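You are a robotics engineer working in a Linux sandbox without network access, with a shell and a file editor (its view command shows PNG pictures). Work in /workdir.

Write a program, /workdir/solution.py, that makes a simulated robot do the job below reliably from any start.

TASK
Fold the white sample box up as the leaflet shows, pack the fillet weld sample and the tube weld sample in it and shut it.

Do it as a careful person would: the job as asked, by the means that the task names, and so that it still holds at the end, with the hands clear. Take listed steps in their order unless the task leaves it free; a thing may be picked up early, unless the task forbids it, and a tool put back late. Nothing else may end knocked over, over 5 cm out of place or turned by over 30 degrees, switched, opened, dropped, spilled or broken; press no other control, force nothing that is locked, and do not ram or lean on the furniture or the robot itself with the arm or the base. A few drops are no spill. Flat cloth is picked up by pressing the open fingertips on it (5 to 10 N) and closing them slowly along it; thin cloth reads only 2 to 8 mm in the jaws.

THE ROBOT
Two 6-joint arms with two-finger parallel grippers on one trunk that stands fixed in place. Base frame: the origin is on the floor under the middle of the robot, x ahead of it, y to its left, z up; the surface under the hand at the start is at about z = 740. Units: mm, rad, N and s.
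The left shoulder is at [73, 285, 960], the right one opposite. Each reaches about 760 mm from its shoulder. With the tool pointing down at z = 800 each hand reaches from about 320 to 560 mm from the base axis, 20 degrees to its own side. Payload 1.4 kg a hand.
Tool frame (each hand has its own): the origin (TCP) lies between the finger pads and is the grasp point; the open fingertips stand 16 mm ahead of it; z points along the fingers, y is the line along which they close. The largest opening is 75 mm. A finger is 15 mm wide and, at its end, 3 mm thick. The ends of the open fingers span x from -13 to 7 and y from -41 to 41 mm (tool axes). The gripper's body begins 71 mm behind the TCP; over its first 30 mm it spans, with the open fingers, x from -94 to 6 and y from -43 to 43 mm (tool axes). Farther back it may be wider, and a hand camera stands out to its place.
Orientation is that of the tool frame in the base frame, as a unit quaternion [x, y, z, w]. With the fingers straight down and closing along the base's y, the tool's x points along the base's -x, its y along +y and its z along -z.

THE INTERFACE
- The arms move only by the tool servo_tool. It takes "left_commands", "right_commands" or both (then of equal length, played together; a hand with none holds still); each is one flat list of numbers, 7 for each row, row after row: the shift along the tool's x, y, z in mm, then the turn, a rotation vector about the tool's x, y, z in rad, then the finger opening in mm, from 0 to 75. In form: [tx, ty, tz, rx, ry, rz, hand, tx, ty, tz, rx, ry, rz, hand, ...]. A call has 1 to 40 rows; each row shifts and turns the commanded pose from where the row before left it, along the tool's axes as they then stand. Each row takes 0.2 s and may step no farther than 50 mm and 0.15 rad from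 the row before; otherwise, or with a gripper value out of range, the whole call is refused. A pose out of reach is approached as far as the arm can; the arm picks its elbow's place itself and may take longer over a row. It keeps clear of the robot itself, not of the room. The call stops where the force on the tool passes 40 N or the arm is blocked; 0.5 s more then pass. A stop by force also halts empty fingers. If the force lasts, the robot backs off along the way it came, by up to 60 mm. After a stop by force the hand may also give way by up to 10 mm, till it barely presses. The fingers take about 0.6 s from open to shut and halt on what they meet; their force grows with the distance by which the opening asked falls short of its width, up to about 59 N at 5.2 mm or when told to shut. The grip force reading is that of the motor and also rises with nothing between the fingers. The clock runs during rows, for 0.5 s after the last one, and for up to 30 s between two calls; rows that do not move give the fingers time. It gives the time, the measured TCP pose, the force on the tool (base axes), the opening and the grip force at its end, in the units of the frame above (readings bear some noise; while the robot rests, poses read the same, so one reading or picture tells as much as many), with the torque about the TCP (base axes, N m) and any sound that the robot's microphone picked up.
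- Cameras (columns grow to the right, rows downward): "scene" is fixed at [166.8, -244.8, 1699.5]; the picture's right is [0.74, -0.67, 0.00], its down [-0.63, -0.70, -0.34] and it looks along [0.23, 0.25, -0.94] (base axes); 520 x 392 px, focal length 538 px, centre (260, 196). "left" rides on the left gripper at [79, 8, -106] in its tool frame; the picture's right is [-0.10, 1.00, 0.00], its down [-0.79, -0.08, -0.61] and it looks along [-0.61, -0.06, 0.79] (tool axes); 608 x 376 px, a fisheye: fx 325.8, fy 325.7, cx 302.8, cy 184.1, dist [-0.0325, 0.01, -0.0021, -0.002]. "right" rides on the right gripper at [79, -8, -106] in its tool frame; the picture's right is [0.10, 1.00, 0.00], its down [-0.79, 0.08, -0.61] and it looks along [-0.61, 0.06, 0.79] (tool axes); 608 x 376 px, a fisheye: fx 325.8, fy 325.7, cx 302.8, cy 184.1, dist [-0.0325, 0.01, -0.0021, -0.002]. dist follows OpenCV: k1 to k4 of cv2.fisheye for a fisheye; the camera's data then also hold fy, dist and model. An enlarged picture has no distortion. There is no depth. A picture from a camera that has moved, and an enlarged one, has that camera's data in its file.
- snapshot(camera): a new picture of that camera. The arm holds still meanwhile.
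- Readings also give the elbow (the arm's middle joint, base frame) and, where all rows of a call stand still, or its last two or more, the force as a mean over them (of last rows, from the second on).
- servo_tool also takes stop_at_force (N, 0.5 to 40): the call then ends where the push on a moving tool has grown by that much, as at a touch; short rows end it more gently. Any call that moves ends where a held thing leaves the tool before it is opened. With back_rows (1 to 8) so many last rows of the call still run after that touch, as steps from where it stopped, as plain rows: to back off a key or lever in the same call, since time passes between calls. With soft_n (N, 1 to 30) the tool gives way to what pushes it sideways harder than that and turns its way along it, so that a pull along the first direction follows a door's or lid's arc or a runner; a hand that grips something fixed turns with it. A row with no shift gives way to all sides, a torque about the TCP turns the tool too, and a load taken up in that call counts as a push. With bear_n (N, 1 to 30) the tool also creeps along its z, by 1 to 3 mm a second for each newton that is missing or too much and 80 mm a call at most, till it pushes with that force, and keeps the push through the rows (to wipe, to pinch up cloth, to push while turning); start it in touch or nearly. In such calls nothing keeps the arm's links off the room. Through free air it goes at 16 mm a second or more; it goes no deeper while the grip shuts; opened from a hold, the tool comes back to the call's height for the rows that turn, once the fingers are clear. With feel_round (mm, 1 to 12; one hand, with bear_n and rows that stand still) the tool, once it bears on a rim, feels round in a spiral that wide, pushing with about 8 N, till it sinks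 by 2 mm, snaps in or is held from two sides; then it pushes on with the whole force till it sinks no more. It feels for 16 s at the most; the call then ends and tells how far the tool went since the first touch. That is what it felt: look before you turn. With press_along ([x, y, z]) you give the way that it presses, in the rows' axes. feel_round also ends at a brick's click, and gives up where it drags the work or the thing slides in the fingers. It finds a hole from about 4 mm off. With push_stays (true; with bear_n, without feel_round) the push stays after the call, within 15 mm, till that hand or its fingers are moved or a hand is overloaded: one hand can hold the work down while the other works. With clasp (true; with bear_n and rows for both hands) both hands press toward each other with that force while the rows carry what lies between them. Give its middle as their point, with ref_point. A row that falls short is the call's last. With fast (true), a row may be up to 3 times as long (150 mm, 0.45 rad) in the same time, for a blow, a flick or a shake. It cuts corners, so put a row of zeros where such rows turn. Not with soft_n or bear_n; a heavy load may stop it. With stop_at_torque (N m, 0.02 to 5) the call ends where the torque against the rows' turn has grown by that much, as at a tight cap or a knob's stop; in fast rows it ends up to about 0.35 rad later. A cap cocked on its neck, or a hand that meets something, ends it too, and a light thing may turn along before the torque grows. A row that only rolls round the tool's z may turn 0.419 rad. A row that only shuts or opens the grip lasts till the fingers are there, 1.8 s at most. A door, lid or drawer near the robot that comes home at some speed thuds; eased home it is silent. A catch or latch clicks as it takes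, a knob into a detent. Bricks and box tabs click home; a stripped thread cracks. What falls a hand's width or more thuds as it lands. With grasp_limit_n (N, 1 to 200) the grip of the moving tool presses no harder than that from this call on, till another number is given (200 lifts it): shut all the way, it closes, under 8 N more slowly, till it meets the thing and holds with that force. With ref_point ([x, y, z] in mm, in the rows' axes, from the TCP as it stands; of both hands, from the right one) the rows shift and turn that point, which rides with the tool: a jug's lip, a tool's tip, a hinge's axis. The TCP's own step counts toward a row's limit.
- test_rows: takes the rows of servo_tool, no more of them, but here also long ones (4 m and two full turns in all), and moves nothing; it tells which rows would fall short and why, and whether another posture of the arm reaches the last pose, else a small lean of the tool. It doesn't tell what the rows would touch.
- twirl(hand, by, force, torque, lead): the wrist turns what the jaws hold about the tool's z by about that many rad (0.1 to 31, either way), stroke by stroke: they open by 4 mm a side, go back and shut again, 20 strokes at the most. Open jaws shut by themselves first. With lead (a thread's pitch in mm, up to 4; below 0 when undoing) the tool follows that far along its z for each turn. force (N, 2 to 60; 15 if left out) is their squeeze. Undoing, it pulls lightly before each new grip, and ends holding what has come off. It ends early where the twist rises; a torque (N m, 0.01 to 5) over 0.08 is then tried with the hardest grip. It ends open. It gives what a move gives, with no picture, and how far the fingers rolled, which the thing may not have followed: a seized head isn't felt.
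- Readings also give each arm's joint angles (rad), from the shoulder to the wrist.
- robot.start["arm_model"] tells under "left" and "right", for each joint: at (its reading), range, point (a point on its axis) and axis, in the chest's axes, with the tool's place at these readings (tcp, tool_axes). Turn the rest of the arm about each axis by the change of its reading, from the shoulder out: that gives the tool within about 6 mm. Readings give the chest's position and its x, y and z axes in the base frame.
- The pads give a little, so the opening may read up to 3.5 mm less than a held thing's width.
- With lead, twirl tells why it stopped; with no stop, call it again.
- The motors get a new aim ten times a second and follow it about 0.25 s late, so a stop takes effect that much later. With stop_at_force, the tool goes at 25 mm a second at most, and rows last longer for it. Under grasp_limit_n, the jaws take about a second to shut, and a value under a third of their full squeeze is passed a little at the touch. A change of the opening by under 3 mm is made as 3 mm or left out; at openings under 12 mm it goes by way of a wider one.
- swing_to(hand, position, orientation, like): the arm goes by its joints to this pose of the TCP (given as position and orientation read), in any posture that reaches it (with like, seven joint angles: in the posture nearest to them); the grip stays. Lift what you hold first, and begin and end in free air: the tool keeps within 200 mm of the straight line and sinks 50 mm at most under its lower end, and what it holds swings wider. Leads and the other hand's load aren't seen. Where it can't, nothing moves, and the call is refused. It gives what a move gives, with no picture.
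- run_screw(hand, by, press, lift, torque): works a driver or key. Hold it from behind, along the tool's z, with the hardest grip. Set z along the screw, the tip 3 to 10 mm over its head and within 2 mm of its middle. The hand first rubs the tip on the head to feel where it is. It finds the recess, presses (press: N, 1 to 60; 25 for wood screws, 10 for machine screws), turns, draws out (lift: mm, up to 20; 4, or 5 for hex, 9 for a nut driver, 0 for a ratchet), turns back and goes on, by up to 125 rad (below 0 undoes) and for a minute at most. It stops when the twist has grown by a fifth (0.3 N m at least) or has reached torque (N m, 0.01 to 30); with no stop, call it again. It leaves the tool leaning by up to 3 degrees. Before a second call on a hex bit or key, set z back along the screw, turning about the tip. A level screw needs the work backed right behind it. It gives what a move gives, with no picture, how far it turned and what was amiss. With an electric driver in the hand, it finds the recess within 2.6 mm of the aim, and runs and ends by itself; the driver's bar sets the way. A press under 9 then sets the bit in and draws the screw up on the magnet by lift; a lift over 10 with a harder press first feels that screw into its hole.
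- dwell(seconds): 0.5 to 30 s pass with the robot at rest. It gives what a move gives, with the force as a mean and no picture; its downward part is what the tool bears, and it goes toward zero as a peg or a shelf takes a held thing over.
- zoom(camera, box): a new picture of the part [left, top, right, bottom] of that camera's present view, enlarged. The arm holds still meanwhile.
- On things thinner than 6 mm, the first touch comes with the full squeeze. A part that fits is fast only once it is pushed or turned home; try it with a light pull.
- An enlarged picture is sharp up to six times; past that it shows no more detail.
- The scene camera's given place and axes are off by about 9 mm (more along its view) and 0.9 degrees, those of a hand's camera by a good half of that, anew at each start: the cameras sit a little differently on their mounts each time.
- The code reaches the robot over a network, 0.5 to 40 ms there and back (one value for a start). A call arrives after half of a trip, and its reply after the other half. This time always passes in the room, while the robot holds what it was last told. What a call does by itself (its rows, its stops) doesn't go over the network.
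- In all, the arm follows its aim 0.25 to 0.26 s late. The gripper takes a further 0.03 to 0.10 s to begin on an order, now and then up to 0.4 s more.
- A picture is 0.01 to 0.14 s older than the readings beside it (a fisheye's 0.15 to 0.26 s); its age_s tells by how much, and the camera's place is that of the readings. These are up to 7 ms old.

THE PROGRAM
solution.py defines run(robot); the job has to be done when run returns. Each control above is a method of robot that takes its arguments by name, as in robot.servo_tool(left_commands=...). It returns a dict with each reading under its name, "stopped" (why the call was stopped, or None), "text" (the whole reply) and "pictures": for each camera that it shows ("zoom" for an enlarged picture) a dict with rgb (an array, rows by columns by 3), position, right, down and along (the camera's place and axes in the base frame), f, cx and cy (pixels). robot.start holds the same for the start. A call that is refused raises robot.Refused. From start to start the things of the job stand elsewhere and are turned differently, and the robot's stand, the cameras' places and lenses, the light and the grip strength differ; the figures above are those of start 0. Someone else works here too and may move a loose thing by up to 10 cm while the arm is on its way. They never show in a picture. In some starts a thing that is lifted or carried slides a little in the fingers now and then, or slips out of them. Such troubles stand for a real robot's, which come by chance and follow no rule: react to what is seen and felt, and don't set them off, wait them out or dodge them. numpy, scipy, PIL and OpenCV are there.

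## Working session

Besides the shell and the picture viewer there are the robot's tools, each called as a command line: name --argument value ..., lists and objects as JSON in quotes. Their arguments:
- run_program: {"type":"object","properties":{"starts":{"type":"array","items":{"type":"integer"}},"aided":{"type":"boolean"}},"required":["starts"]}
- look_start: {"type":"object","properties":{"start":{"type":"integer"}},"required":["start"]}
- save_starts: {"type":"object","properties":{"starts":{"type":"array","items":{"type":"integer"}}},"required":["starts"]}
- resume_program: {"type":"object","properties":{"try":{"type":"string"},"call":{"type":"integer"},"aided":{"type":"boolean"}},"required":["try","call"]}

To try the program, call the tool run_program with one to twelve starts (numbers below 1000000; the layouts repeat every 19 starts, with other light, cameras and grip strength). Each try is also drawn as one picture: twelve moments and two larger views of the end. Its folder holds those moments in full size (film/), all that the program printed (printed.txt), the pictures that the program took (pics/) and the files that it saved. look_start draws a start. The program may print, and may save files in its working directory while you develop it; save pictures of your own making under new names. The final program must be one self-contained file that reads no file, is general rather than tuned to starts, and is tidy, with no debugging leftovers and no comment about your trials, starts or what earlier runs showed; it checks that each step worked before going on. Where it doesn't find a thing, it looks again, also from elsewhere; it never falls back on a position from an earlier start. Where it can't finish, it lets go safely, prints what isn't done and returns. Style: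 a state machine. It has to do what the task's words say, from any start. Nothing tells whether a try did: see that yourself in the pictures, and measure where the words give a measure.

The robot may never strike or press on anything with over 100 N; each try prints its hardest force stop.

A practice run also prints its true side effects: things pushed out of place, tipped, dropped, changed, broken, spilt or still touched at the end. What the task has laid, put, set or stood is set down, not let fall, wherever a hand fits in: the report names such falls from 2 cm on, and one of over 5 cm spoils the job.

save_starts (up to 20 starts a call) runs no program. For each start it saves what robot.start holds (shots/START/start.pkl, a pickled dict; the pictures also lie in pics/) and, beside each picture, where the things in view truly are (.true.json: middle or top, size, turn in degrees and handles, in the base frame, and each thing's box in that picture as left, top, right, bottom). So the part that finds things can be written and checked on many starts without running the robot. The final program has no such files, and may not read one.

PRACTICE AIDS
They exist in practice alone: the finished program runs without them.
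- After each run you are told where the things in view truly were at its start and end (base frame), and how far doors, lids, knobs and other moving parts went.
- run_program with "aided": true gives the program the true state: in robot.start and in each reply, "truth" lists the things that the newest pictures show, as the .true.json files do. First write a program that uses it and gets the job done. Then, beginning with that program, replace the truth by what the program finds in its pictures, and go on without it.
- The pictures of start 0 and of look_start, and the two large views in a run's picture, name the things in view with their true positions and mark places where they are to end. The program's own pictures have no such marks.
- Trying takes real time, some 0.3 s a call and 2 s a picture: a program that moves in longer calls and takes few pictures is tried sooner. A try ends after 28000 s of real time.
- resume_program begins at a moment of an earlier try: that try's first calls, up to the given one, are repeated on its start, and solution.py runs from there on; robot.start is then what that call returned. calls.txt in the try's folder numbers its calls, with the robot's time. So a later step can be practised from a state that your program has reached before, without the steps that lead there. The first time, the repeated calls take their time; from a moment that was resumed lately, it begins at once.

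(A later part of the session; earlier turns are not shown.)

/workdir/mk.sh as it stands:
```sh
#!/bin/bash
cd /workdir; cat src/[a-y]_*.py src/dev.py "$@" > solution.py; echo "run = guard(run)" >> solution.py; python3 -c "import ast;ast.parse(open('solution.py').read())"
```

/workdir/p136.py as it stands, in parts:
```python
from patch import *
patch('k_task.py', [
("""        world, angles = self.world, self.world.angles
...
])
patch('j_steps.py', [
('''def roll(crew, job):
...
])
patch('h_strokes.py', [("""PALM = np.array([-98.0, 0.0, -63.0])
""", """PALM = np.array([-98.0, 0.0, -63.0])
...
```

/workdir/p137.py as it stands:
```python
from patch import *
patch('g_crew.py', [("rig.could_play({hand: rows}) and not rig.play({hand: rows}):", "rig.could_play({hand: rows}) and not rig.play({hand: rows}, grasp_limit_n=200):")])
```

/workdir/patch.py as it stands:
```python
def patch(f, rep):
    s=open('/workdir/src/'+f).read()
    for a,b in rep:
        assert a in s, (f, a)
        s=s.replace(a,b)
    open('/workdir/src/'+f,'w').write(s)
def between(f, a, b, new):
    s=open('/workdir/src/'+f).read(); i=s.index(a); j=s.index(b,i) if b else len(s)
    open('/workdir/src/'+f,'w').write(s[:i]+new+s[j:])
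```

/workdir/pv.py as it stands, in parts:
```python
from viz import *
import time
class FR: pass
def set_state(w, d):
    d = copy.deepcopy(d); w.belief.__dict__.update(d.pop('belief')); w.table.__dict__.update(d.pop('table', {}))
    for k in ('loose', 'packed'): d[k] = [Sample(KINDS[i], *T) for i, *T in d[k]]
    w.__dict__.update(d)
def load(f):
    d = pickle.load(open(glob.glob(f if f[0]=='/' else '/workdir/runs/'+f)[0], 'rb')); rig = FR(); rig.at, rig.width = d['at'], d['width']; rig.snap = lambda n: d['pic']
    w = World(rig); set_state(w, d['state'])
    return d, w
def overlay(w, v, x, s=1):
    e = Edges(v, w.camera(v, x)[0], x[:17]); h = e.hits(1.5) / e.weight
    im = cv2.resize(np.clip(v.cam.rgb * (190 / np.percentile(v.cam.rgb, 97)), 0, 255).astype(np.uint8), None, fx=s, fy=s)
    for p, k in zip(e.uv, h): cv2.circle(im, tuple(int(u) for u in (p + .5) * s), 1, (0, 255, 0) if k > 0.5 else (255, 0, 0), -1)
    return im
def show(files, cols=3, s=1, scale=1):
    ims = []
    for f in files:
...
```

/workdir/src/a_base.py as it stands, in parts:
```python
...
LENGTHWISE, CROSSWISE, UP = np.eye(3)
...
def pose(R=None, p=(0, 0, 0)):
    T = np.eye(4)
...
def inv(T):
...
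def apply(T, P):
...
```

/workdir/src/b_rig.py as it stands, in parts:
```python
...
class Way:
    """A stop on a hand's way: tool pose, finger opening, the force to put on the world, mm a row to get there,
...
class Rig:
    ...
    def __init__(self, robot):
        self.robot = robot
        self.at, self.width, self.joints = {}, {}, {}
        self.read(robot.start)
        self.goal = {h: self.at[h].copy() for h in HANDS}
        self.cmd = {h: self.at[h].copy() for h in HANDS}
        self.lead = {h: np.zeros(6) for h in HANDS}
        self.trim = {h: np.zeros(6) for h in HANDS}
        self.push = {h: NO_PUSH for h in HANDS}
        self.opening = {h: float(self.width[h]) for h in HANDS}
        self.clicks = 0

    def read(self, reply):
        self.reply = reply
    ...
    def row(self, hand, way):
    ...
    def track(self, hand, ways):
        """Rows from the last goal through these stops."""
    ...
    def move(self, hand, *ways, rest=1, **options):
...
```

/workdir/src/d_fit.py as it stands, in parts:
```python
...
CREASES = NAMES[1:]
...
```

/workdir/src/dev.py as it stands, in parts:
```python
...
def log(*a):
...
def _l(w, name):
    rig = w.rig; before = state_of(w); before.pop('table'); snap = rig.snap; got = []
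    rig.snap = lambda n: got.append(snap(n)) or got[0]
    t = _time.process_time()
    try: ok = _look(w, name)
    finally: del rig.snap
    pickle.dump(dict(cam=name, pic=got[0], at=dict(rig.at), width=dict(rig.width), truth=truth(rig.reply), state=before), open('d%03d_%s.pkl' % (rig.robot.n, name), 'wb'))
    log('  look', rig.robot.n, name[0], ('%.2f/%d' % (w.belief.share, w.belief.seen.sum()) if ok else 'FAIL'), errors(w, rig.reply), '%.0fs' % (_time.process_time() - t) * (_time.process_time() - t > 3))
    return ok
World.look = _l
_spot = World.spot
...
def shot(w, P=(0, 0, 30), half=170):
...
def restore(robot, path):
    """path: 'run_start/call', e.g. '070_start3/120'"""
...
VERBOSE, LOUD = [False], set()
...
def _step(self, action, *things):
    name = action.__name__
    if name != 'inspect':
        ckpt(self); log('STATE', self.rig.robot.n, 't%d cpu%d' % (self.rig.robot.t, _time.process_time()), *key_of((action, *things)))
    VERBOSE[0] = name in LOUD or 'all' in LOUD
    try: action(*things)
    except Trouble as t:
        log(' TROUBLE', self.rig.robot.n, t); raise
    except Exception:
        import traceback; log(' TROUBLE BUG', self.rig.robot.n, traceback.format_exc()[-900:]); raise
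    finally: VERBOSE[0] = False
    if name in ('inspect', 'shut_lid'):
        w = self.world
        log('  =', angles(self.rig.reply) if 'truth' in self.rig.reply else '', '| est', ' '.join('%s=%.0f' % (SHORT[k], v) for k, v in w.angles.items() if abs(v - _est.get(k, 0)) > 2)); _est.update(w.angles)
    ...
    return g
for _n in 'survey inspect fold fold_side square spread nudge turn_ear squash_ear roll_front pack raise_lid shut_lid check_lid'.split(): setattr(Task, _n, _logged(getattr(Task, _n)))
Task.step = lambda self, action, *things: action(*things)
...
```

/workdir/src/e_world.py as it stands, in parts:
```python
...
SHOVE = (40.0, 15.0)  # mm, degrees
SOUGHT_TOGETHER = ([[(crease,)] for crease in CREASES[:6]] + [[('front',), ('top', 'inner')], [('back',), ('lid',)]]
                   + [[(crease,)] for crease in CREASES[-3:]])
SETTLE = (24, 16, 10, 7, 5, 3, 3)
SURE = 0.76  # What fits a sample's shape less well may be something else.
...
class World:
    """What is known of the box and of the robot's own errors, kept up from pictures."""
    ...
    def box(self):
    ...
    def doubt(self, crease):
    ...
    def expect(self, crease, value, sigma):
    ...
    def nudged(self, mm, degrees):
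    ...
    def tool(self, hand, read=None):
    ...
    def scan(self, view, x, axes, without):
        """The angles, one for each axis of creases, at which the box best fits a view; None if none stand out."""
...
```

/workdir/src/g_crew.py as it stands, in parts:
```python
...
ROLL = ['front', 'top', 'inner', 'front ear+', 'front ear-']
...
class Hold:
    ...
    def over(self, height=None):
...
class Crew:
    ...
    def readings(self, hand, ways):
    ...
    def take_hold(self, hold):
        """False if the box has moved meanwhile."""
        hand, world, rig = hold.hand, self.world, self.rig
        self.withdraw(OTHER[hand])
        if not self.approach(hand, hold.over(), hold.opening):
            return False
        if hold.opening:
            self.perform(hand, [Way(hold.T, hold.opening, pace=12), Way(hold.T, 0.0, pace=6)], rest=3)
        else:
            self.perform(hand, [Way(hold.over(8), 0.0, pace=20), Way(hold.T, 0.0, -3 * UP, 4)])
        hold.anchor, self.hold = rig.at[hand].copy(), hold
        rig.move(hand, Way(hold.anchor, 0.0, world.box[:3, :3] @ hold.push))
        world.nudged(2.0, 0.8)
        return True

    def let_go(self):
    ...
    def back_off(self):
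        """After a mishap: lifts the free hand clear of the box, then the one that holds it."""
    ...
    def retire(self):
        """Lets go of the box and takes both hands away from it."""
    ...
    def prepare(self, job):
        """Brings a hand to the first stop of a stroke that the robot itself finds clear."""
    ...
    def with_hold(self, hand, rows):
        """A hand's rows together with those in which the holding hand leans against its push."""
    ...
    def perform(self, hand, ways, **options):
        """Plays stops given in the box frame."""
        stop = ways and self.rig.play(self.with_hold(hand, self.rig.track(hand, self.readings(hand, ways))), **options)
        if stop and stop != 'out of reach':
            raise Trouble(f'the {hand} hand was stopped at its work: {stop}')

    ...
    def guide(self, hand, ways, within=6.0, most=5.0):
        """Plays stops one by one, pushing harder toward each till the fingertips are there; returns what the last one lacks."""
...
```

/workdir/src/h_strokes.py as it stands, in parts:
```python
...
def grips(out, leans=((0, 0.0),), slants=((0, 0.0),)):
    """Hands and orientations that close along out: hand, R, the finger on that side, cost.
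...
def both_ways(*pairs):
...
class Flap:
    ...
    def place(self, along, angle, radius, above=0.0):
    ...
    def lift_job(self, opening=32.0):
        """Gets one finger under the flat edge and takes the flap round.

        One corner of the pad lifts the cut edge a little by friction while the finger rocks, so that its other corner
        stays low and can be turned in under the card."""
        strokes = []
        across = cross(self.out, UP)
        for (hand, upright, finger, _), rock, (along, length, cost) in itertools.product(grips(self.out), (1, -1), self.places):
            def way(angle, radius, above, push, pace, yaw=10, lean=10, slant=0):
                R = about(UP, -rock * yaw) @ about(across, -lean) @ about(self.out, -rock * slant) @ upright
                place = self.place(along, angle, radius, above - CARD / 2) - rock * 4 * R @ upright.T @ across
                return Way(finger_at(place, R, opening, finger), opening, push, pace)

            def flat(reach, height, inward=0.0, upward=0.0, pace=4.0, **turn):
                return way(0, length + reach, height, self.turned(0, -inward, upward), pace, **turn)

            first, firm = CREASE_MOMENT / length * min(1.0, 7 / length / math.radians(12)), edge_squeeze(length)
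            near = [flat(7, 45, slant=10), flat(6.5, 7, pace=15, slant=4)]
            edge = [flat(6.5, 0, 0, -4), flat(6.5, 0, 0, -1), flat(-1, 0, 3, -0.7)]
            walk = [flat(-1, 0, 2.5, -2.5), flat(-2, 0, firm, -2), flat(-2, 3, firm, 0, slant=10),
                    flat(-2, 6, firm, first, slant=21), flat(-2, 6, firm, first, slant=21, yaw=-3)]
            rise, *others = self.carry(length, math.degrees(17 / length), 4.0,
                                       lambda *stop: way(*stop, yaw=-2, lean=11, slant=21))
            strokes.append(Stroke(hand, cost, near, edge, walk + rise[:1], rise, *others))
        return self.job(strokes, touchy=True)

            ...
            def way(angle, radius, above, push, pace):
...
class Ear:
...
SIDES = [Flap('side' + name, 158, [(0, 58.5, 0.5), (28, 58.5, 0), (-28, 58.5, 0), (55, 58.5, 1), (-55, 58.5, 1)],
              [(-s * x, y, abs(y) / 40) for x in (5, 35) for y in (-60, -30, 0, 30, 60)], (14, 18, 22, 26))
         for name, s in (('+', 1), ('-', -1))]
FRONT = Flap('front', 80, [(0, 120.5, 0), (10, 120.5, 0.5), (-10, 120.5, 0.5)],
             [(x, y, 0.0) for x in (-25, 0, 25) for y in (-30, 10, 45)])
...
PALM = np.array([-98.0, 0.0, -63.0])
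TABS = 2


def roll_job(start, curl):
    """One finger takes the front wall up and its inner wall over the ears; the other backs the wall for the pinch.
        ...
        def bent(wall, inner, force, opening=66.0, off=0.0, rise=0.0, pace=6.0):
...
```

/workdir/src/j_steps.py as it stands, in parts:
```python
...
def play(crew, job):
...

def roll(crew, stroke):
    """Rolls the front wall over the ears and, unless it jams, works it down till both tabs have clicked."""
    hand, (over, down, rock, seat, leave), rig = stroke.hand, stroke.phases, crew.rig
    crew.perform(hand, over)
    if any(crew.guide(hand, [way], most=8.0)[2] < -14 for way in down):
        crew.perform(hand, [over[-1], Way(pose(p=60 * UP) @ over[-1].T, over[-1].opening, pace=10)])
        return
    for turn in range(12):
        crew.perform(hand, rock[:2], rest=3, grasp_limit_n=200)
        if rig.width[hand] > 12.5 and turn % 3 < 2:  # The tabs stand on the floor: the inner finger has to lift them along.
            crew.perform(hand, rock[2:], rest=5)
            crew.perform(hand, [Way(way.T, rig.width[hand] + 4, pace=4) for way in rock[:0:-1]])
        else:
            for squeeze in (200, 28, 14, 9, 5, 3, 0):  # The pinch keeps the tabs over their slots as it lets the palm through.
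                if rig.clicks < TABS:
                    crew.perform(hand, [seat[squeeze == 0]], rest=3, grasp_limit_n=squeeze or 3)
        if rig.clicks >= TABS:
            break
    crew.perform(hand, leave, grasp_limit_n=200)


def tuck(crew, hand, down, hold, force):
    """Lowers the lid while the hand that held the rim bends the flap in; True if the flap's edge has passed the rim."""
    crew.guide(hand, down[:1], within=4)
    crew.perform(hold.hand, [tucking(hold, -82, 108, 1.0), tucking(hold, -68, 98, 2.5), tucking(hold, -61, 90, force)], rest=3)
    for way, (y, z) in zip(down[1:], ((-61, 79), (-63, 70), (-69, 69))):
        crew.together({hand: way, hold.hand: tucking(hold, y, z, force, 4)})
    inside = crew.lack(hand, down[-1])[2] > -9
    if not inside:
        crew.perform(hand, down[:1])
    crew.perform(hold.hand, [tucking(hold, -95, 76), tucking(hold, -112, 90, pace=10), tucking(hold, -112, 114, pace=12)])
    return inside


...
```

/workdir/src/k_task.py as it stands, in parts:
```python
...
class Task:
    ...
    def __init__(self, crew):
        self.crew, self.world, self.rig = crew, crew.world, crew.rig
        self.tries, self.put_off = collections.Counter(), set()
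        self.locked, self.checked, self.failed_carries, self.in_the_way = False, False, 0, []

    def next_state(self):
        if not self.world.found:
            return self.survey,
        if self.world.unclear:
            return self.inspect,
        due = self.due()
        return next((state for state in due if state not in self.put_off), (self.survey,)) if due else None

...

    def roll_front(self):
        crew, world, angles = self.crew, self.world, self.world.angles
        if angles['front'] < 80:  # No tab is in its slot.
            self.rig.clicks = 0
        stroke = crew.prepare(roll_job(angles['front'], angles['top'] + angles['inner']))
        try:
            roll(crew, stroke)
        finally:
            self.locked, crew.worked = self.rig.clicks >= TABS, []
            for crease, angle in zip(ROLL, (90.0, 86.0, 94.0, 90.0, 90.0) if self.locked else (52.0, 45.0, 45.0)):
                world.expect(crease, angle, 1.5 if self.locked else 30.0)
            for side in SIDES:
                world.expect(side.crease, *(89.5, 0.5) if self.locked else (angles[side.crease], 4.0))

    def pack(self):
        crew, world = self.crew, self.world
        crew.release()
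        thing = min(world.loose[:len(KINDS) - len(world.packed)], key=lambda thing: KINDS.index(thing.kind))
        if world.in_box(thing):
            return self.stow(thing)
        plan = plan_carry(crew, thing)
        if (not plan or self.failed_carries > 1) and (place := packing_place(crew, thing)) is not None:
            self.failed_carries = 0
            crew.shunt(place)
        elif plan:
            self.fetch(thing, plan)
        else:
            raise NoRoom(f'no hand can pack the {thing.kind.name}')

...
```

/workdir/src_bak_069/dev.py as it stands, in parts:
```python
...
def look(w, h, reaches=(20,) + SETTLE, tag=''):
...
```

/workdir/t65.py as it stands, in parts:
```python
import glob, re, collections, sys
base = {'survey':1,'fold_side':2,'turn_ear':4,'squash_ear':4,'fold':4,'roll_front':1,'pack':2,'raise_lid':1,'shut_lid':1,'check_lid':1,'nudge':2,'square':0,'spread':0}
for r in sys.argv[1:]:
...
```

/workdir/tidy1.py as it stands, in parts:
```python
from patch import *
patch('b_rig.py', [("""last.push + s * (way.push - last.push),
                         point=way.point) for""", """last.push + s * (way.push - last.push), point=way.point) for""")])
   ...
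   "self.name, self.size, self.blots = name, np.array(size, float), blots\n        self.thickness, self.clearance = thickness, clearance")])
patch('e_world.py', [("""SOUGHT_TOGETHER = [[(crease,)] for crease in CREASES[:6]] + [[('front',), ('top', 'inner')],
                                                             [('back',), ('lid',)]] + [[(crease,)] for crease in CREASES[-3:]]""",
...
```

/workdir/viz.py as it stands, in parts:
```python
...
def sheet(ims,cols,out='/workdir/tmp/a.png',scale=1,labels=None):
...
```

```bash
cd /workdir && cp -r src tmp/src_138 && python3 - <<'EOF'
from patch import *
between('j_steps.py', 'def roll(crew, stroke):', 'def tuck(', '''def roll(crew, stroke):
    """Rolls the front wall over the ears and, unless it jams, works it down till both tabs have clicked."""
    hand, (over, down, rock, seat, leave), rig = stroke.hand, stroke.phases, crew.rig
    clicks = rig.clicks + TABS
    crew.perform(hand, over)
    if any(crew.guide(hand, [way], most=8.0)[2] < -14 for way in down):
        crew.perform(hand, [over[-1], Way(pose(p=60 * UP) @ over[-1].T, over[-1].opening, pace=10)])
        return
    for turn in range(12):
        crew.perform(hand, rock[:2], rest=3, grasp_limit_n=200)
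        if rig.clicks < clicks and rig.width[hand] > 12.5 and turn % 3 < 2:
            crew.perform(hand, rock[2:], rest=5)  # The tabs stand on the floor: the inner finger has to lift them along.
            crew.perform(hand, [Way(way.T, rig.width[hand] + 4, pace=4) for way in rock[:0:-1]])
            continue
        for squeeze in (200, 28, 14, 9, 5, 3, 0):  # The pinch keeps the tabs over their slots as it lets the palm through.
            if rig.clicks < clicks or squeeze >= 14:
                crew.perform(hand, [seat[squeeze == 0]], rest=3, grasp_limit_n=squeeze or 3)
        if rig.clicks >= clicks:
            break
    crew.perform(hand, leave, grasp_limit_n=200)


''')
between('k_task.py', '    def roll_front(self):', '    def pack(self):', '''    def roll_front(self):
        crew, world, angles, clicks = self.crew, self.world, self.world.angles, self.rig.clicks
        stroke = crew.prepare(roll_job(angles['front'], angles['top'] + angles['inner']))
        try:
            roll(crew, stroke)
        finally:
            self.rolled, crew.worked = self.rig.clicks >= TABS, []
            for crease, angle in zip(ROLL, LOCKED[:3] if self.rig.clicks > clicks else SPRUNG):
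                world.expect(crease, angle, 30.0)
            for side in SIDES:
                world.bent(side.crease, 4.0)

    def check_front(self):
        """Tabs that have clicked may have come out again: they hold if the wall stands upright by itself."""
        crew, world, self.rolled = self.crew, self.world, False
        any(world.doubt('front') < 8 for _ in crew.looks(crew.worker))
        self.locked = world.angles['front'] > 80
        if self.locked:
            for crease, angle in zip(ROLL, LOCKED):
                world.expect(crease, angle, 1.5)
            for side in SIDES:
                world.expect(side.crease, 89.5, 0.5)

''')
patch('k_task.py', [("""        self.locked, self.checked, self.failed_carries, self.in_the_way = False, False, 0, []
""", """        self.rolled, self.locked, self.checked, self.failed_carries, self.in_the_way = False, False, False, 0, []
"""), ("""        if self.world.unclear:
            return self.inspect,
""", """        if self.rolled:
            return self.check_front,
        if self.world.unclear:
            return self.inspect,
""")])
patch('h_strokes.py', [("TABS = 2\n", "TABS = 2\nLOCKED, SPRUNG = (90.0, 86.0, 94.0, 90.0, 90.0), (52.0, 45.0, 45.0)  # The creases of the roll with its tabs in and out.\n"),
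("""        strokes = []
        for (hand, R, _, cost), along in itertools.product(grips(-self.out, ((22, 0.0), (32, 0.5)), both_ways((20, 0.5))), (0, 25)):
""", """        strokes = []
        for (hand, R, _, cost), along in itertools.product(
                grips(-self.out, ((22, 0.0), (32, 0.5)), both_ways((20, 0.5))), (0, 25)):
""")])
patch('b_rig.py', [("""            row = re.search(r'row (\\d+).*left the tool', stop or '')
            if row and halts < 3:  # Card that springs off the fingers is no reason to stop.
                first, halts = first + max(int(row[1]) - 2, 0), halts + 1
""", """            row = re.search(r'row (\\d+)', stop or '')
            self.reached = first + (max(int(row[1]) - 2, 0) if row else 0)
            if stop and 'left the tool' in stop and halts < 3:  # Card that springs off the fingers is no reason to stop.
                first, halts = self.reached, halts + 1
"""), ("""        self.clicks = 0
""", """        self.clicks = 0
        self.reached = 0  # The row from which rows that were stopped can be taken up again.
""")])
patch('g_crew.py', [("""        stop = ways and self.rig.play(self.with_hold(hand, self.rig.track(hand, self.readings(hand, ways))), **options)
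        if stop and stop != 'out of reach':
""", """        rig, hold = self.rig, self.hold
        rows = rig.track(hand, self.readings(hand, ways))
        stop = rows and rig.play(self.with_hold(hand, rows), **options)
        if stop and hold and hold.hand != hand and f'({hold.hand} hand): the force' in stop:  # The joints' friction adds to it.
            rows, hold.push = rows[min(rig.reached, len(rows) - 1):], 0.8 * hold.push
            stop = self.lean() or rig.play(self.with_hold(hand, rows), **options)
        if stop and stop != 'out of reach':
"""), ("""        rig.move(hand, Way(hold.anchor, 0.0, world.box[:3, :3] @ hold.push))
        world.nudged(2.0, 0.8)
        return True
""", """        self.lean()
        world.nudged(2.0, 0.8)
        return True

    def lean(self):
        return self.rig.move(self.hold.hand, Way(self.hold.anchor, 0.0, self.world.box[:3, :3] @ self.hold.push))
""")])
patch('dev.py', [("roll_front pack", "roll_front check_front pack"), ("if name in ('inspect', 'shut_lid'):", "if name in ('inspect', 'shut_lid', 'check_front'):")])
EOF
sed -i "s/'roll_front':1,/'roll_front':1,'check_front':1,/" t65.py
cat > t70.py <<'EOF'
from pv import *
import re, sys
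rows = []
for f in sorted(glob.glob('/workdir/runs/13[56]_start*/log.txt')):
    t = open(f).read(); run = f.split('/')[3]
    m = re.search(r'heard: click(.|\n)*?look (\d+)', t)
    looks = re.findall(r'(?m)^  look (\d+) [lr]', t[m.start():])[:3]
    out = []
    for n in looks:
        d, w = load('%s/d%03d*' % (run, int(n)))
        for k, a in zip(ROLL, LOCKED[:3]): w.expect(k, a, 30.0)
        for s in ('side+', 'side-'): w.bent(s, 4.0)
        ok = w.look(d['cam'])
        tr = d['truth'].get('front wall', {}).get('now', -1)
        out.append('%s %s F=%.0f±%.1f (%.0f)' % (n, 'ok' if ok else 'no', w.angles['front'], w.doubt('front'), tr))
    print(run, ' | '.join(out), flush=True)
EOF
./mk.sh exp19.py; head -5 viz.py; python3 t70.py
```

```text
import sys,pickle,glob,re
src=''.join(open(f).read() for f in sorted(glob.glob('/workdir/src/[a-y]_*.py')))
exec(compile(src,'lib','exec'))
np.set_printoptions(precision=1,suppress=True,linewidth=200)
TN={'side+':'right side','side-':'left side','back ear+':'right back ear','back ear-':'left back ear','front ear+':'right front ear','front ear-':'left front ear','front':'front wall','top':'wall top','inner':'inner wall','back':'back wall','lid':'lid','wing+':'right lid wing','wing-':'left lid wing','flap':'lid flap'}
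135_start72 584 no F=90±30.0 (90) | 595 ok F=89±1.2 (90) | 598 ok F=89±1.0 (90)
135_start73 361 ok F=90±30.0 (-1) | 364 no F=90±30.0 (90) | 378 ok F=89±1.2 (90)
135_start74 371 ok F=90±30.0 (90) | 380 no F=90±30.0 (90) | 383 ok F=90±30.0 (90)
135_start75 424 no F=90±30.0 (90) | 438 ok F=90±30.0 (90) | 441 ok F=90±30.0 (90)
135_start76 390 ok F=27±1.4 (90) | 402 ok F=89±0.8 (90) | 405 ok F=89±0.7 (90)
135_start77 434 no F=90±30.0 (90) | 445 ok F=89±0.8 (90) | 448 ok F=89±0.7 (90)
135_start78 375 no F=90±30.0 (90) | 386 ok F=90±30.0 (90) | 389 ok F=90±30.0 (90)
135_start79 446 ok F=90±30.0 (90) | 456 ok F=90±30.0 (90) | 459 ok F=90±30.0 (90)
135_start80 409 no F=90±30.0 (-1) | 412 ok F=21±1.4 (-1) | 417 ok F=90±30.0 (90)
135_start81 378 ok F=30±1.0 (90) | 392 ok F=90±30.0 (90) | 395 ok F=90±30.0 (90)
136_start82 429 no F=90±30.0 (90) | 439 ok F=90±30.0 (90) | 443 ok F=91±1.8 (90)
136_start83 470 no F=90±30.0 (90) | 473 ok F=90±30.0 (90) | 476 ok F=90±30.0 (90)
136_start84 408 ok F=90±30.0 (90) | 420 ok F=90±30.0 (90) | 424 ok F=90±30.0 (90)
136_start85 602 no F=90±30.0 (90) | 616 ok F=90±30.0 (90) | 620 ok F=89±0.7 (90)
136_start86 418 ok F=90±30.0 (-1) | 429 ok F=90±30.0 (90) | 433 ok F=90±30.0 (90)
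136_start87 386 ok F=90±30.0 (90) | 396 ok F=90±30.0 (90) | 400 ok F=89±0.6 (90)
136_start88 363 no F=90±30.0 (90) | 377 ok F=90±30.0 (90) | 381 ok F=90±30.0 (90)
136_start89 442 no F=90±30.0 (90) | 456 ok F=89±1.2 (90) | 460 ok F=90±30.0 (90)
136_start90 438 no F=90±30.0 (52) | 452 ok F=54±1.9 (52) | 456 ok F=53±1.8 (51)
136_start91 431 no F=90±30.0 (90) | 442 ok F=90±0.7 (90) | 446 ok F=89±0.7 (90)
```

```bash
cd /workdir && cat > t71.py <<'EOF'
from pv import *
ims = []
for f in ['135_start76/d390*', '135_start80/d412*', '135_start81/d378*', '136_start90/d438*', '136_start90/d452*', '136_start90/d456*']:
    d, w = load(f)
    for k, a in zip(ROLL, LOCKED[:3]): w.expect(k, a, 30.0)
    for s in ('side+', 'side-'): w.bent(s, 4.0)
    w.look(d['cam']); ims.append(overlay(w, w.views[d['cam']], w.belief.x))
sheet(ims, 3)
EOF
python3 t71.py; grep -n "def sheet" -A12 viz.py
```

```text
20:def sheet(ims,cols,out='/workdir/tmp/a.png',scale=1,labels=None):
21-    h=max(i.shape[0] for i in ims);w=max(i.shape[1] for i in ims);cols=min(cols,len(ims))
22-    W=np.zeros((h*((len(ims)+cols-1)//cols),w*cols,3),np.uint8)
23-    for j,i in enumerate(ims):
24-        W[h*(j//cols):h*(j//cols)+i.shape[0],w*(j%cols):w*(j%cols)+i.shape[1]]=i
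25-        if labels: cv2.putText(W,str(labels[j]),(w*(j%cols)+4,h*(j//cols)+16),0,0.55,(255,255,0),1,cv2.LINE_AA)
26-    if scale!=1: W=cv2.resize(W,None,fx=scale,fy=scale,interpolation=cv2.INTER_AREA)
27-    cv2.imwrite(out,W[...,::-1])
```

View /workdir/tmp/a.png

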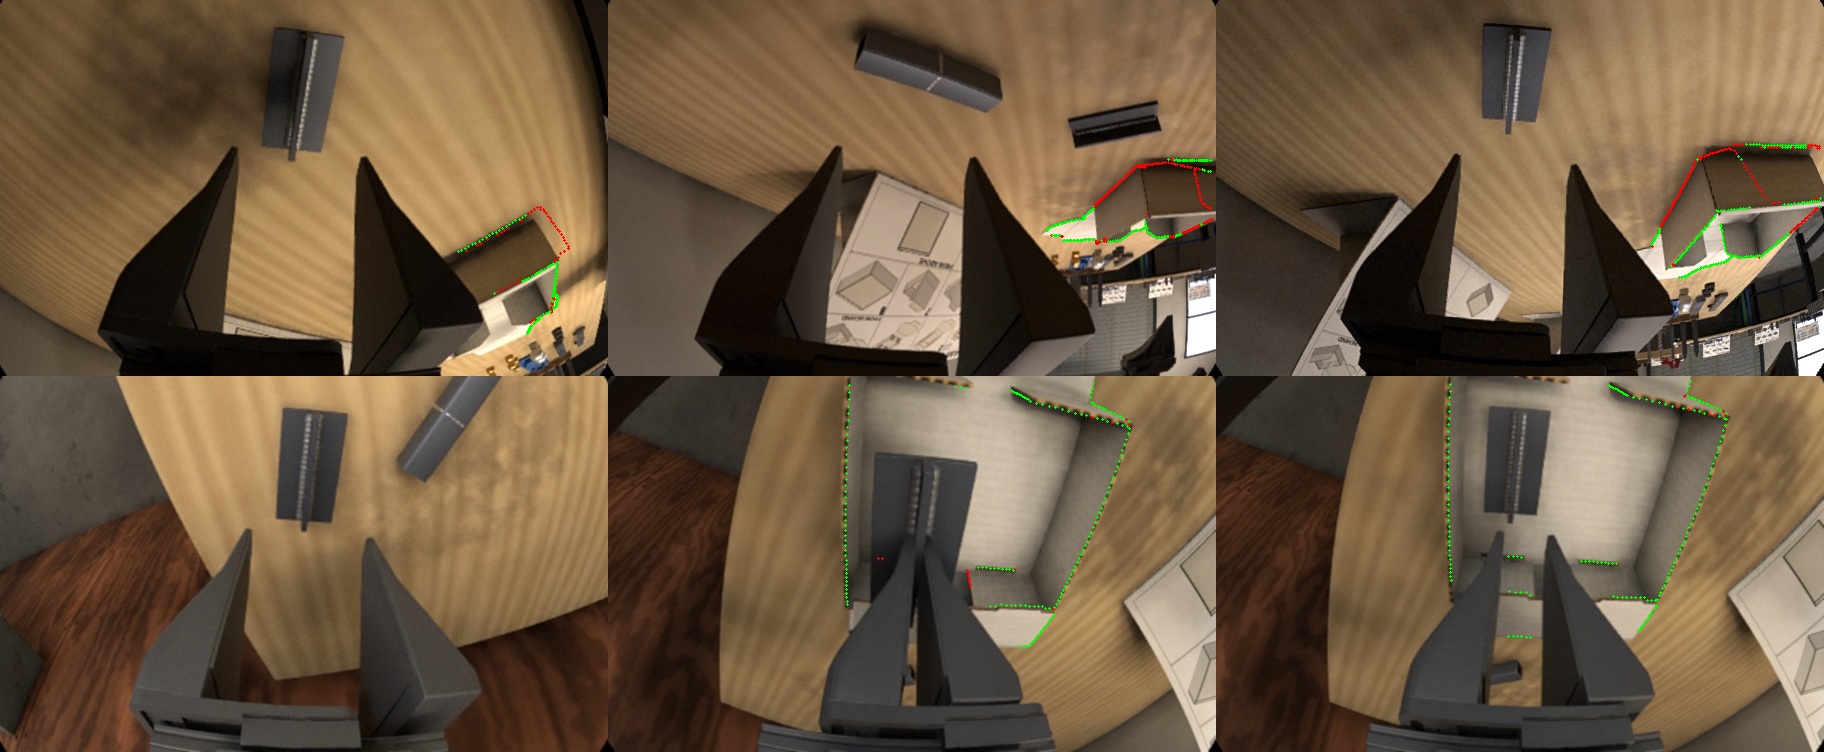

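```bash
cd /workdir && python3 - <<'EOF'
from patch import *
between('k_task.py', '    def roll_front(self):', '    def pack(self):', '''    def roll_front(self):
        crew, world, angles = self.crew, self.world, self.world.angles
        stroke = crew.prepare(roll_job(angles['front'], angles['top'] + angles['inner']))
        try:
            roll(crew, stroke)
        finally:
            self.rolled, crew.worked = self.rig.clicks >= TABS, []
            self.expect_roll(SPRUNG, 30.0)
            for side in SIDES:
                world.bent(side.crease, 4.0)

    def check_front(self):
        """Tabs that have clicked may have come out again: two looks have to agree on whether the wall leans out."""
        crew, world, leans = self.crew, self.world, []
        for fits in crew.looks(crew.worker, apply(world.box, FRONT.place(0, SPRUNG[0], 45)), here=False):
            leans += [world.doubt('front') < 8 and world.angles['front'] < 80] * bool(fits)
            if 2 in (leans.count(True), leans.count(False)):
                break
            self.expect_roll(SPRUNG, 30.0)
        self.rolled, self.locked = False, leans.count(True) <= leans.count(False)
        if self.locked:
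            self.expect_roll(LOCKED, 1.5)
            for side in SIDES:
                world.expect(side.crease, 89.5, 0.5)

    def expect_roll(self, angles, sigma):
        for crease, angle in zip(ROLL, angles):
            self.world.expect(crease, angle, sigma)

''')
patch('dev.py', [("""    return ok
World.look = _l""", """    if CHECK[0]: log('   front', rig.robot.n, ok, ' '.join('%.0f+-%.1f' % (w.angles[k], w.doubt(k)) for k in ROLL[:3]))
    return ok
CHECK = [False]
World.look = _l"""), ("    VERBOSE[0] = name in LOUD or 'all' in LOUD\n", "    VERBOSE[0] = name in LOUD or 'all' in LOUD; CHECK[0] = name == 'check_front'\n")])
EOF
cat > exp25.py <<'EOF'
def run(robot):
    import os
    here = os.getcwd()
    path = {90: '136_start90/393', 85: '136_start85/360', 72: '135_start72/363'}[int(re.search(r'start(\d+)', here)[1])] if 'start' in here else PATH
    task, c, w, rig = restore(robot, path)
    rig.read(robot.start)
    for _ in range(12):
        state = task.next_state()
        if state[0].__name__ == 'pack': break
        task.tries[state] += 1
        try: state[0](*state[1:])
        except Trouble: c.back_off()
    shot(w)
    log('END', task.locked, angles(rig.reply, True))
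PATH = '136_start90/393'
EOF
./mk.sh exp25.py
```

```text
(no output)
```

resume_program --try "136_start90" --call 393 --aided true

```text
start 90: the program ran to its end; ended at 835 s after 56 calls; force stops 1, the hardest at 40 N; side effects: none; picture: runs/139_start90/film.png
truly, at the start (base frame, mm): white sample box middle [320.0, 123.0, 741.0], turned 47.0 degrees; fillet weld sample middle [470.0, -144.0, 749.0], turned 115.0 degrees; white sample box inside top [319.0, 124.0, 743.0], turned 47.0 degrees; tube weld sample middle [522.0, -62.0, 751.0], turned 93.0 degrees; white sample box back wall middle [239.0, 198.0, 741.0], turned to -0.0 degrees (shut 90.0, open 0.0); white sample box right side middle [392.0, 200.0, 741.0], turned to -0.0 degrees (shut 90.0, open 0.0); white sample box right back ear middle [313.0, 273.0, 741.0], turned to 0.0 degrees (shut 90.0, open 0.0); white sample box left side middle [249.0, 45.0, 741.0], turned to -0.0 degrees (shut 90.0, open 0.0); white sample box left back ear middle [170.0, 119.0, 741.0], turned to 0.0 degrees (shut 90.0, open 0.0); white sample box front wall middle [402.0, 48.0, 741.0], turned to -0.0 degrees (shut 90.0, open 0.0); white sample box lid middle [162.0, 270.0, 741.0], turned to 0.0 degrees (shut 90.0, open 0.0); white sample box right front ear middle [471.0, 127.0, 741.0], turned to -0.0 degrees (shut 90.0, open 0.0); white sample box wall top middle [425.0, 26.0, 741.0], turned to -0.0 degrees (shut 90.0, open 0.0); white sample box left front ear middle [328.0, -28.0, 741.0], turned to -0.0 degrees (shut 90.0, open 0.0); white sample box right lid wing middle [223.0, 342.0, 741.0], turned to 0.0 degrees (shut 90.0, open 0.0); white sample box left lid wing middle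 [95.0, 203.0, 741.0], turned to 0.0 degrees (shut 90.0, open 0.0)
truly, at the end (base frame, mm): white sample box middle [312.0, 90.0, 742.0], turned 66.0 degrees; fillet weld sample middle [470.0, -144.0, 749.0], turned 115.0 degrees; white sample box inside top [311.0, 91.0, 743.0], turned 66.0 degrees; tube weld sample middle [522.0, -62.0, 751.0], turned 93.0 degrees; white sample box left back ear middle [223.0, 77.0, 771.0], turned to 93.4 degrees (shut 90.0, open 0.0); white sample box wall top middle [384.0, 59.0, 800.0], turned to 82.3 degrees (shut 90.0, open 0.0); white sample box left side middle [282.0, 20.0, 771.0], turned to 89.4 degrees (shut 90.0, open 0.0); white sample box right back ear middle [261.0, 163.0, 770.0], turned to 93.7 degrees (shut 90.0, open 0.0); white sample box inner wall middle [381.0, 60.0, 772.0], turned to 97.0 degrees (shut 90.0, open 0.0); white sample box front wall middle [387.0, 57.0, 771.0], turned to 89.6 degrees (shut 90.0, open 0.0); white sample box back wall middle [211.0, 134.0, 742.0], turned to 0.0 degrees (shut 90.0, open 0.0); white sample box right side middle [343.0, 160.0, 771.0], turned to 90.9 degrees (shut 90.0, open 0.0); white sample box left front ear middle [365.0, 15.0, 771.0], turned to 89.6 degrees (shut 90.0, open 0.0); white sample box lid middle [114.0, 176.0, 742.0], turned to -0.0 degrees (shut 90.0, open 0.0); white sample box left lid wing middle [73.0, 91.0, 742.0], turned to 0.0 degrees (shut 90.0, open 0.0); white sample box right lid wing middle [149.0, 264.0, 742.0], turned to 0.0 degrees (shut 90.0, open 0.0)
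truly, parts that move: white sample box back wall turns from 90 (shut) to 0 (open) degrees: -0 at the start, -1.2 to 0.8 on the way, 0 at the end; white sample box right side turns from 90 (shut) to 0 (open) degrees: -0 at the start, -0 to 160.2 on the way, 90.9 at the end; white sample box right back ear turns from 90 (shut) to 0 (open) degrees: 0 at the start, -75.1 to 172 on the way, 93.7 at the end; white sample box left side turns from 90 (shut) to 0 (open) degrees: -0 at the start, -0 to 150.6 on the way, 89.4 at the end; white sample box left back ear turns from 90 (shut) to 0 (open) degrees: 0 at the start, -43.3 to 172 on the way, 93.4 at the end; white sample box front wall turns from 90 (shut) to 0 (open) degrees: -0 at the start, -1.6 to 90.5 on the way, 89.6 at the end; white sample box lid turns from 90 (shut) to 0 (open) degrees: 0 at the start, -0.1 to 0.2 on the way, -0 at the end; white sample box right front ear turns from 90 (shut) to 0 (open) degrees: -0 at the start, -75.1 to 172 on the way, 89.6 at the end
```

```bash
cd /workdir && cut -c1-260 runs/139_start90/log.txt; sed -n '394,460p' runs/139_start90/calls.txt | tr '\n' ';' | cut -c1-1500
```

```text
STATE 393 t0 cpu0 roll_front
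 SHUNT [302.2  91.7  67.8]
  look 399 l 0.72/247 err [-7  1  0] 
  look 404 l 0.87/254 err [-8  0  0] 
  -> S+=92 S-=89 be+=94 be-=94 fe+=93 fe-=93 F=28 box=313,90,742,67,0
  look 409 r 0.79/197 err [-7  1  0] 
  look 414 l 0.91/111 err [-6  0  0] 
 job 415 l z[-4 -1 -9] x[-9  1  4] hold [ 0 52] z[  3   0 -10] 
   !! call 424 servo_tool stopped in row 3 (left hand): the held thing left the tool; the commanded pose is now the measured one :: stopped in row 3 (left hand): the held thing left the tool; the commanded pose is now the measured one
   !! call 430 servo_tool None :: left hand out of reach, approached as far as the arm can: row 1 (row 1: the arm can't take that pose from this posture; short by 0.0 mm and 0.052 rad)
   !! call 433 servo_tool None :: heard: click, click
   !! call 435 servo_tool stopped in row 12 (left hand): the force on the tool passed its limit at 40 N (the readings are from after the stop); the commanded pose is now the measured one :: stopped in row 12 (left hand): the force on the tool passed its limit 
 TROUBLE 435 the left hand was stopped at its work: stopped in row 12 (left hand): the force on the tool passed its limit at 40 N (the readings are from after the stop); the commanded pose is now the measured one
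STATE 442 t826 cpu11 check_front
  look 445 l 0.65/180 err [-3 -2  1] fe++4 fe-+4 F? T? I? 
   front 445 True 93+-2.8 22+-3.0 26+-4.0
  look 448 l 0.47/103 err [ 0 -2  1] fe++4 fe-+3 F? T? I? 
   front 448 True 52+-30.0 45+-30.0 45+-30.0
  = S+=91 fe+=90 fe-=90 F=90 T=82 I=97 box=312,90,742,66,0 | est S+=90 S-=90 be+=94 be-=94 fe+=90 fe-=90 F=90 T=86 I=94
END True S+=91 S-=89 be+=94 be-=93 fe+=90 fe-=90 F=90 T=82 I=97
394 729.9 s test_rows;395 732.9 s servo_tool;396 737.2 s servo_tool;397 737.6 s test_rows;398 740.1 s servo_tool;399 740.2 s snapshot;400 743.8 s servo_tool;401 744.7 s servo_tool;402 746.9 s servo_tool;403 750.4 s servo_tool;404 750.5 s snapshot;405 755.4 s test_rows;406 757.8 s servo_tool;407 757.8 s test_rows;408 762.2 s servo_tool;409 762.2 s snapshot;410 764.2 s servo_tool;411 766.6 s servo_tool;412 766.7 s test_rows;413 771.2 s servo_tool;414 771.2 s snapshot;415 771.5 s test_rows;416 780.1 s servo_tool;417 782.1 s servo_tool;418 783.4 s servo_tool;419 784.4 s servo_tool;420 785.3 s servo_tool;421 786.9 s servo_tool;422 788.2 s servo_tool;423 789.4 s servo_tool;424 790.7 s servo_tool;425 791.7 s servo_tool;426 792.6 s servo_tool;427 793.6 s servo_tool;428 796.1 s servo_tool;429 798.3 s servo_tool;430 799.9 s servo_tool;431 802.9 s servo_tool;432 805.0 s servo_tool;433 808.8 s servo_tool;434 810.9 s servo_tool;435 813.9 s servo_tool;436 815.2 s servo_tool;437 815.3 s test_rows;438 819.5 s servo_tool;439 819.5 s test_rows;440 822.5 s servo_tool;441 822.5 s test_rows;442 826.1 s servo_tool;443 826.4 s test_rows;444 830.1 s servo_tool;445 830.1 s snapshot;446 831.7 s test_rows;447 833.7 s servo_tool;448 833.7 s snapshot;449 835.3 s zoom;
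```

```bash
cd /workdir && python3 - <<'EOF'
import glob, re
for f in sorted(glob.glob('runs/1[1-3]*_start*/log.txt')):
    st = None
    for l in open(f):
        if l.startswith('STATE'): st = l.split()[4:]
        if l.startswith(' job'): job = l.split()[1:3]
        if '!! call' in l and ('force on the tool' in l or 'blocked' in l): print(f.split('/')[1], st, job, l[6:95].replace('servo_tool stopped in', ''))
EOF
```

```text
111_start44 ['fold', 'front'] ['254', 'r'] call 279  row 7 (left hand): the force on the tool passed its limit 
116_start46 ['fold_side', 'side+'] ['89', 'l'] call 106  row 7 (right hand): the arm was blocked (hand on something
116_start46 ['fold', 'wing-'] ['603', 'r'] call 618  row 3 (right hand): the arm was blocked (hand on something
116_start47 ['fold', 'wing+'] ['360', 'r'] call 476  row 6 (right hand): the force on the tool passed its limit
116_start48 ['fold', 'wing+'] ['575', 'l'] call 603  row 8 (left hand): the force on the tool passed its limit 
116_start51 ['fold', 'wing-'] ['572', 'r'] call 588  row 2 (right hand): the arm was blocked (hand on something
116_start52 ['fold', 'wing-'] ['561', 'r'] call 572  row 3 (right hand): the arm was blocked (hand on something
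116_start52 ['fold', 'wing-'] ['589', 'r'] call 602  row 3 (right hand): the arm was blocked (hand on something
116_start52 ['fold', 'flap'] ['671', 'l'] call 680  row 3 (left hand): the arm was blocked (hand on something 
119_start46 ['fold', 'wing-'] ['603', 'r'] call 619  row 2 (right hand): the arm was blocked (hand on something
121_start57 ['pack'] ['367', 'r'] call 400  row 2 (right hand): the force on the tool passed its limit
126_start71 ['fold', 'wing-'] ['539', 'r'] call 552  row 3 (right hand): the arm was blocked (hand on something
126_start71 ['fold', 'wing-'] ['569', 'r'] call 582  row 3 (right hand): the arm was blocked (hand on something
126_start71 ['fold', 'flap'] ['668', 'l'] call 679  row 3 (left hand): the arm was blocked (hand on something 
135_start72 ['roll_front'] ['385', 'r'] call 401  row 4 (left hand): the force on the tool passed its limit 
135_start73 ['fold', 'front'] ['235', 'r'] call 252  row 7 (left hand): the force on the tool passed its limit 
135_start73 ['pack'] ['331', 'r'] call 380  row 2 (right hand): the force on the tool passed its limit
136_start83 ['pack'] ['445', 'r'] call 498  row 3 (right hand): the force on the tool passed its limit
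136_start85 ['roll_front'] ['380', 'r'] call 393  row 5 (left hand): the force on the tool passed its limit 
136_start85 ['roll_front'] ['430', 'r'] call 476  row 2 (left hand): the force on the tool passed its limit 
136_start90 ['fold', 'wing-'] ['535', 'r'] call 546  row 3 (right hand): the arm was blocked (hand on something
136_start90 ['fold', 'wing-'] ['563', 'r'] call 576  row 3 (right hand): the arm was blocked; the commanded pos
136_start90 ['fold', 'flap'] ['641', 'l'] call 652  row 3 (left hand): the arm was blocked (hand on something 
139_start90 ['roll_front'] ['415', 'l'] call 435  row 12 (left hand): the force on the tool passed its limit
```

```bash
cd /workdir && cat > t72.py <<'EOF'
from pv import *
import re, sys
from multiprocessing import Pool
def one(f):
    t = open(f).read(); run = f.split('/')[3]
    m = list(re.finditer(r'heard: click', t))[-1]
    rest = t[m.start():].split('shut_lid')[0]
    out = []
    for n in re.findall(r'(?m)^  look (\d+) [lr]', rest):
        d, w = load('%s/d%03d*' % (run, int(n)))
        for k, a in zip(ROLL, LOCKED): w.expect(k, a, 1.5)
        target = apply(w.box, FRONT.place(0, 52, 45))
        T = w.tool(d['cam']); p = apply(inv(T), target)
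        if np.linalg.norm(p - [0, 0, 125]) > 130: continue
        ok = w.look(d['cam'])
        a = w.scan(w.views[d['cam']], w.belief.x, [('front',), ('top', 'inner')], [])
        out.append('%s%s:%s' % (n, '' if ok else '!', '-' if a is None else '%.0f/%.0f' % tuple(a)))
    return run + ' ' + ' '.join(out)
with Pool(4) as p:
    for r in p.imap(one, sorted(glob.glob('/workdir/runs/13[569]_start*/log.txt'))): print(r, flush=True)
EOF
nproc; time python3 t72.py
```

```text
2
135_start72 595:88/31 598:- 601:- 630:- 635:92/88 670:- 675:- 747:-
135_start73 378:88/31 384:- 387:- 390:75/4 411:92/88 416:92/84 452:92/84 457:88/4 543:88/92
135_start74 406:- 435:- 560:-
135_start75 441:- 444:- 447:88/88 450:- 468:92/88 471:88/88 598:88/92
135_start76 402:88/26 405:88/22 408:- 411:92/84 414:- 443:92/88 448:88/4 580:-
135_start77 445:- 448:88/88 451:84/9 495:- 500:92/84 611:88/92
135_start78 386:88/88 389:88/88 392:- 395:79/4 398:- 468:- 473:- 562:88/88
135_start79 456:- 459:88/79 462:88/88 493:92/88 498:88/4 534:92/84 539:92/88 612:-
135_start80 428:- 431:- 434:- 465:88/0 470:88/4 541:88/4 546:88/0 635:-
135_start81 392:88/88 395:88/88 398:- 427:92/88 432:92/84 470:92/88 475:88/4 568:-
136_start82 446:- 449:88/88 452:88/40 473:- 476:88/88 479:88/88 602:92/88
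136_start83 496:- 500:88/22 503:92/88 506:- 509:92/88 539:- 544:88/4 648:57/9
136_start84 427:- 430:88/88 433:88/88 466:92/84 469:- 472:92/84 475:92/88 480:88/0 594:35/35
136_start85 616:- 620:- 623:88/84 643:92/88 648:88/4 684:- 689:88/0 765:88/88
136_start86 429:- 433:88/88 458:92/88 463:88/4 497:92/88 502:88/0 576:88/88
136_start87 396:88/88 400:88/22 403:- 430:88/4 435:88/0 473:88/4 478:88/0 552:92/44
136_start88 384:92/88 387:88/88 390:- 405:88/31 414:75/4 420:- 444:- 450:- 575:-
136_start89 456:- 460:- 463:88/88 466:- 469:- 494:88/4 499:- 536:88/4 541:- 616:-
136_start90 456:53/57 710:57/57
136_start91 442:- 446:88/22 467:- 472:88/4 508:- 513:88/4 587:88/88
139_start90 445:- 448:-
real	2m7.685s
user	4m12.275s
sys	0m0.375s
```

```bash
cd /workdir && python3 - <<'EOF'
from patch import *
between('j_steps.py', '    for turn in range(12):', '    crew.perform(hand, leave, grasp_limit_n=200)', '''    for turn in range(12):
        crew.perform(hand, rock[:2], rest=3, grasp_limit_n=200)
        if rig.clicks < clicks and rig.width[hand] > 12.5 and turn % 3 < 2:
            crew.perform(hand, rock[2:], rest=5)  # The tabs stand on the floor: the inner finger has to lift them along.
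            crew.perform(hand, [Way(way.T, rig.width[hand] + 4, pace=4) for way in rock[:0:-1]])
        else:
            for squeeze in (200, 28, 14, 9, 5, 3, 0):  # The pinch keeps the tabs over their slots as it lets the palm through.
                if rig.clicks < clicks:
                    crew.perform(hand, [seat[squeeze == 0]], rest=3, grasp_limit_n=squeeze or 3)
        if rig.clicks >= clicks:
            break
''')
between('k_task.py', '    def roll_front(self):', '    def pack(self):', '''    def roll_front(self):
        crew, angles = self.crew, self.world.angles
        stroke = crew.prepare(roll_job(angles['front'], angles['top'] + angles['inner']))
        try:
            roll(crew, stroke)
        finally:
            self.clicked, crew.worked = self.rig.clicks >= TABS, []
            self.expect_front(self.clicked)

    def check_front(self):
        """Tabs that have clicked may have come out again: two looks have to agree on whether the wall leans out."""
        crew, world, leans = self.crew, self.world, []
        for _ in crew.looks(crew.worker, apply(world.box, FRONT.place(0, SPRUNG[0], 45)), here=False):
            angles = world.scan(world.views[crew.worker], world.belief.x, ROLL_AXES, [])
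            leans.append(angles is not None and angles[0] < 70)
            if 2 in (leans.count(True), leans.count(False)):
                break
        self.clicked, self.locked = False, leans.count(True) <= leans.count(False)
        self.expect_front(self.locked)

    def expect_front(self, locked):
        for crease, angle in zip(ROLL, LOCKED if locked else SPRUNG):
            self.world.expect(crease, angle, 1.5 if locked else 30.0)
        for side in SIDES:
            self.world.expect(side.crease, *(89.5, 0.5) if locked else (None, 4.0))

''')
patch('k_task.py', [('self.rolled', 'self.clicked')])
patch('e_world.py', [("""SOUGHT_TOGETHER = ([[(crease,)] for crease in CREASES[:6]] + [[('front',), ('top', 'inner')], [('back',), ('lid',)]]
                   + [[(crease,)] for crease in CREASES[-3:]])
""", """ROLL_AXES = [('front',), ('top', 'inner')]
SOUGHT_TOGETHER = ([[(crease,)] for crease in CREASES[:6]] + [ROLL_AXES, [('back',), ('lid',)]]
                   + [[(crease,)] for crease in CREASES[-3:]])
""")])
patch('dev.py', [("""    if CHECK[0]: log('   front', rig.robot.n, ok, ' '.join('%.0f+-%.1f' % (w.angles[k], w.doubt(k)) for k in ROLL[:3]))
""", """    if CHECK[0]: log('   front', rig.robot.n, ok, w.scan(w.views[name], w.belief.x, ROLL_AXES, []))
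""")])
EOF
cat > exp25.py <<'EOF'
def run(robot):
    task, c, w, rig = restore(robot, PATH)
    rig.read(robot.start)
    if MODE == 'open':
        task.locked, task.clicked = False, True
        task.expect_front(True)
    why = task.run()
    c.retire()
    log('END', why, angles(rig.reply, True))
PATH, MODE = '136_start90/432', 'open'
EOF
./mk.sh exp25.py
```

```text
(no output)
```

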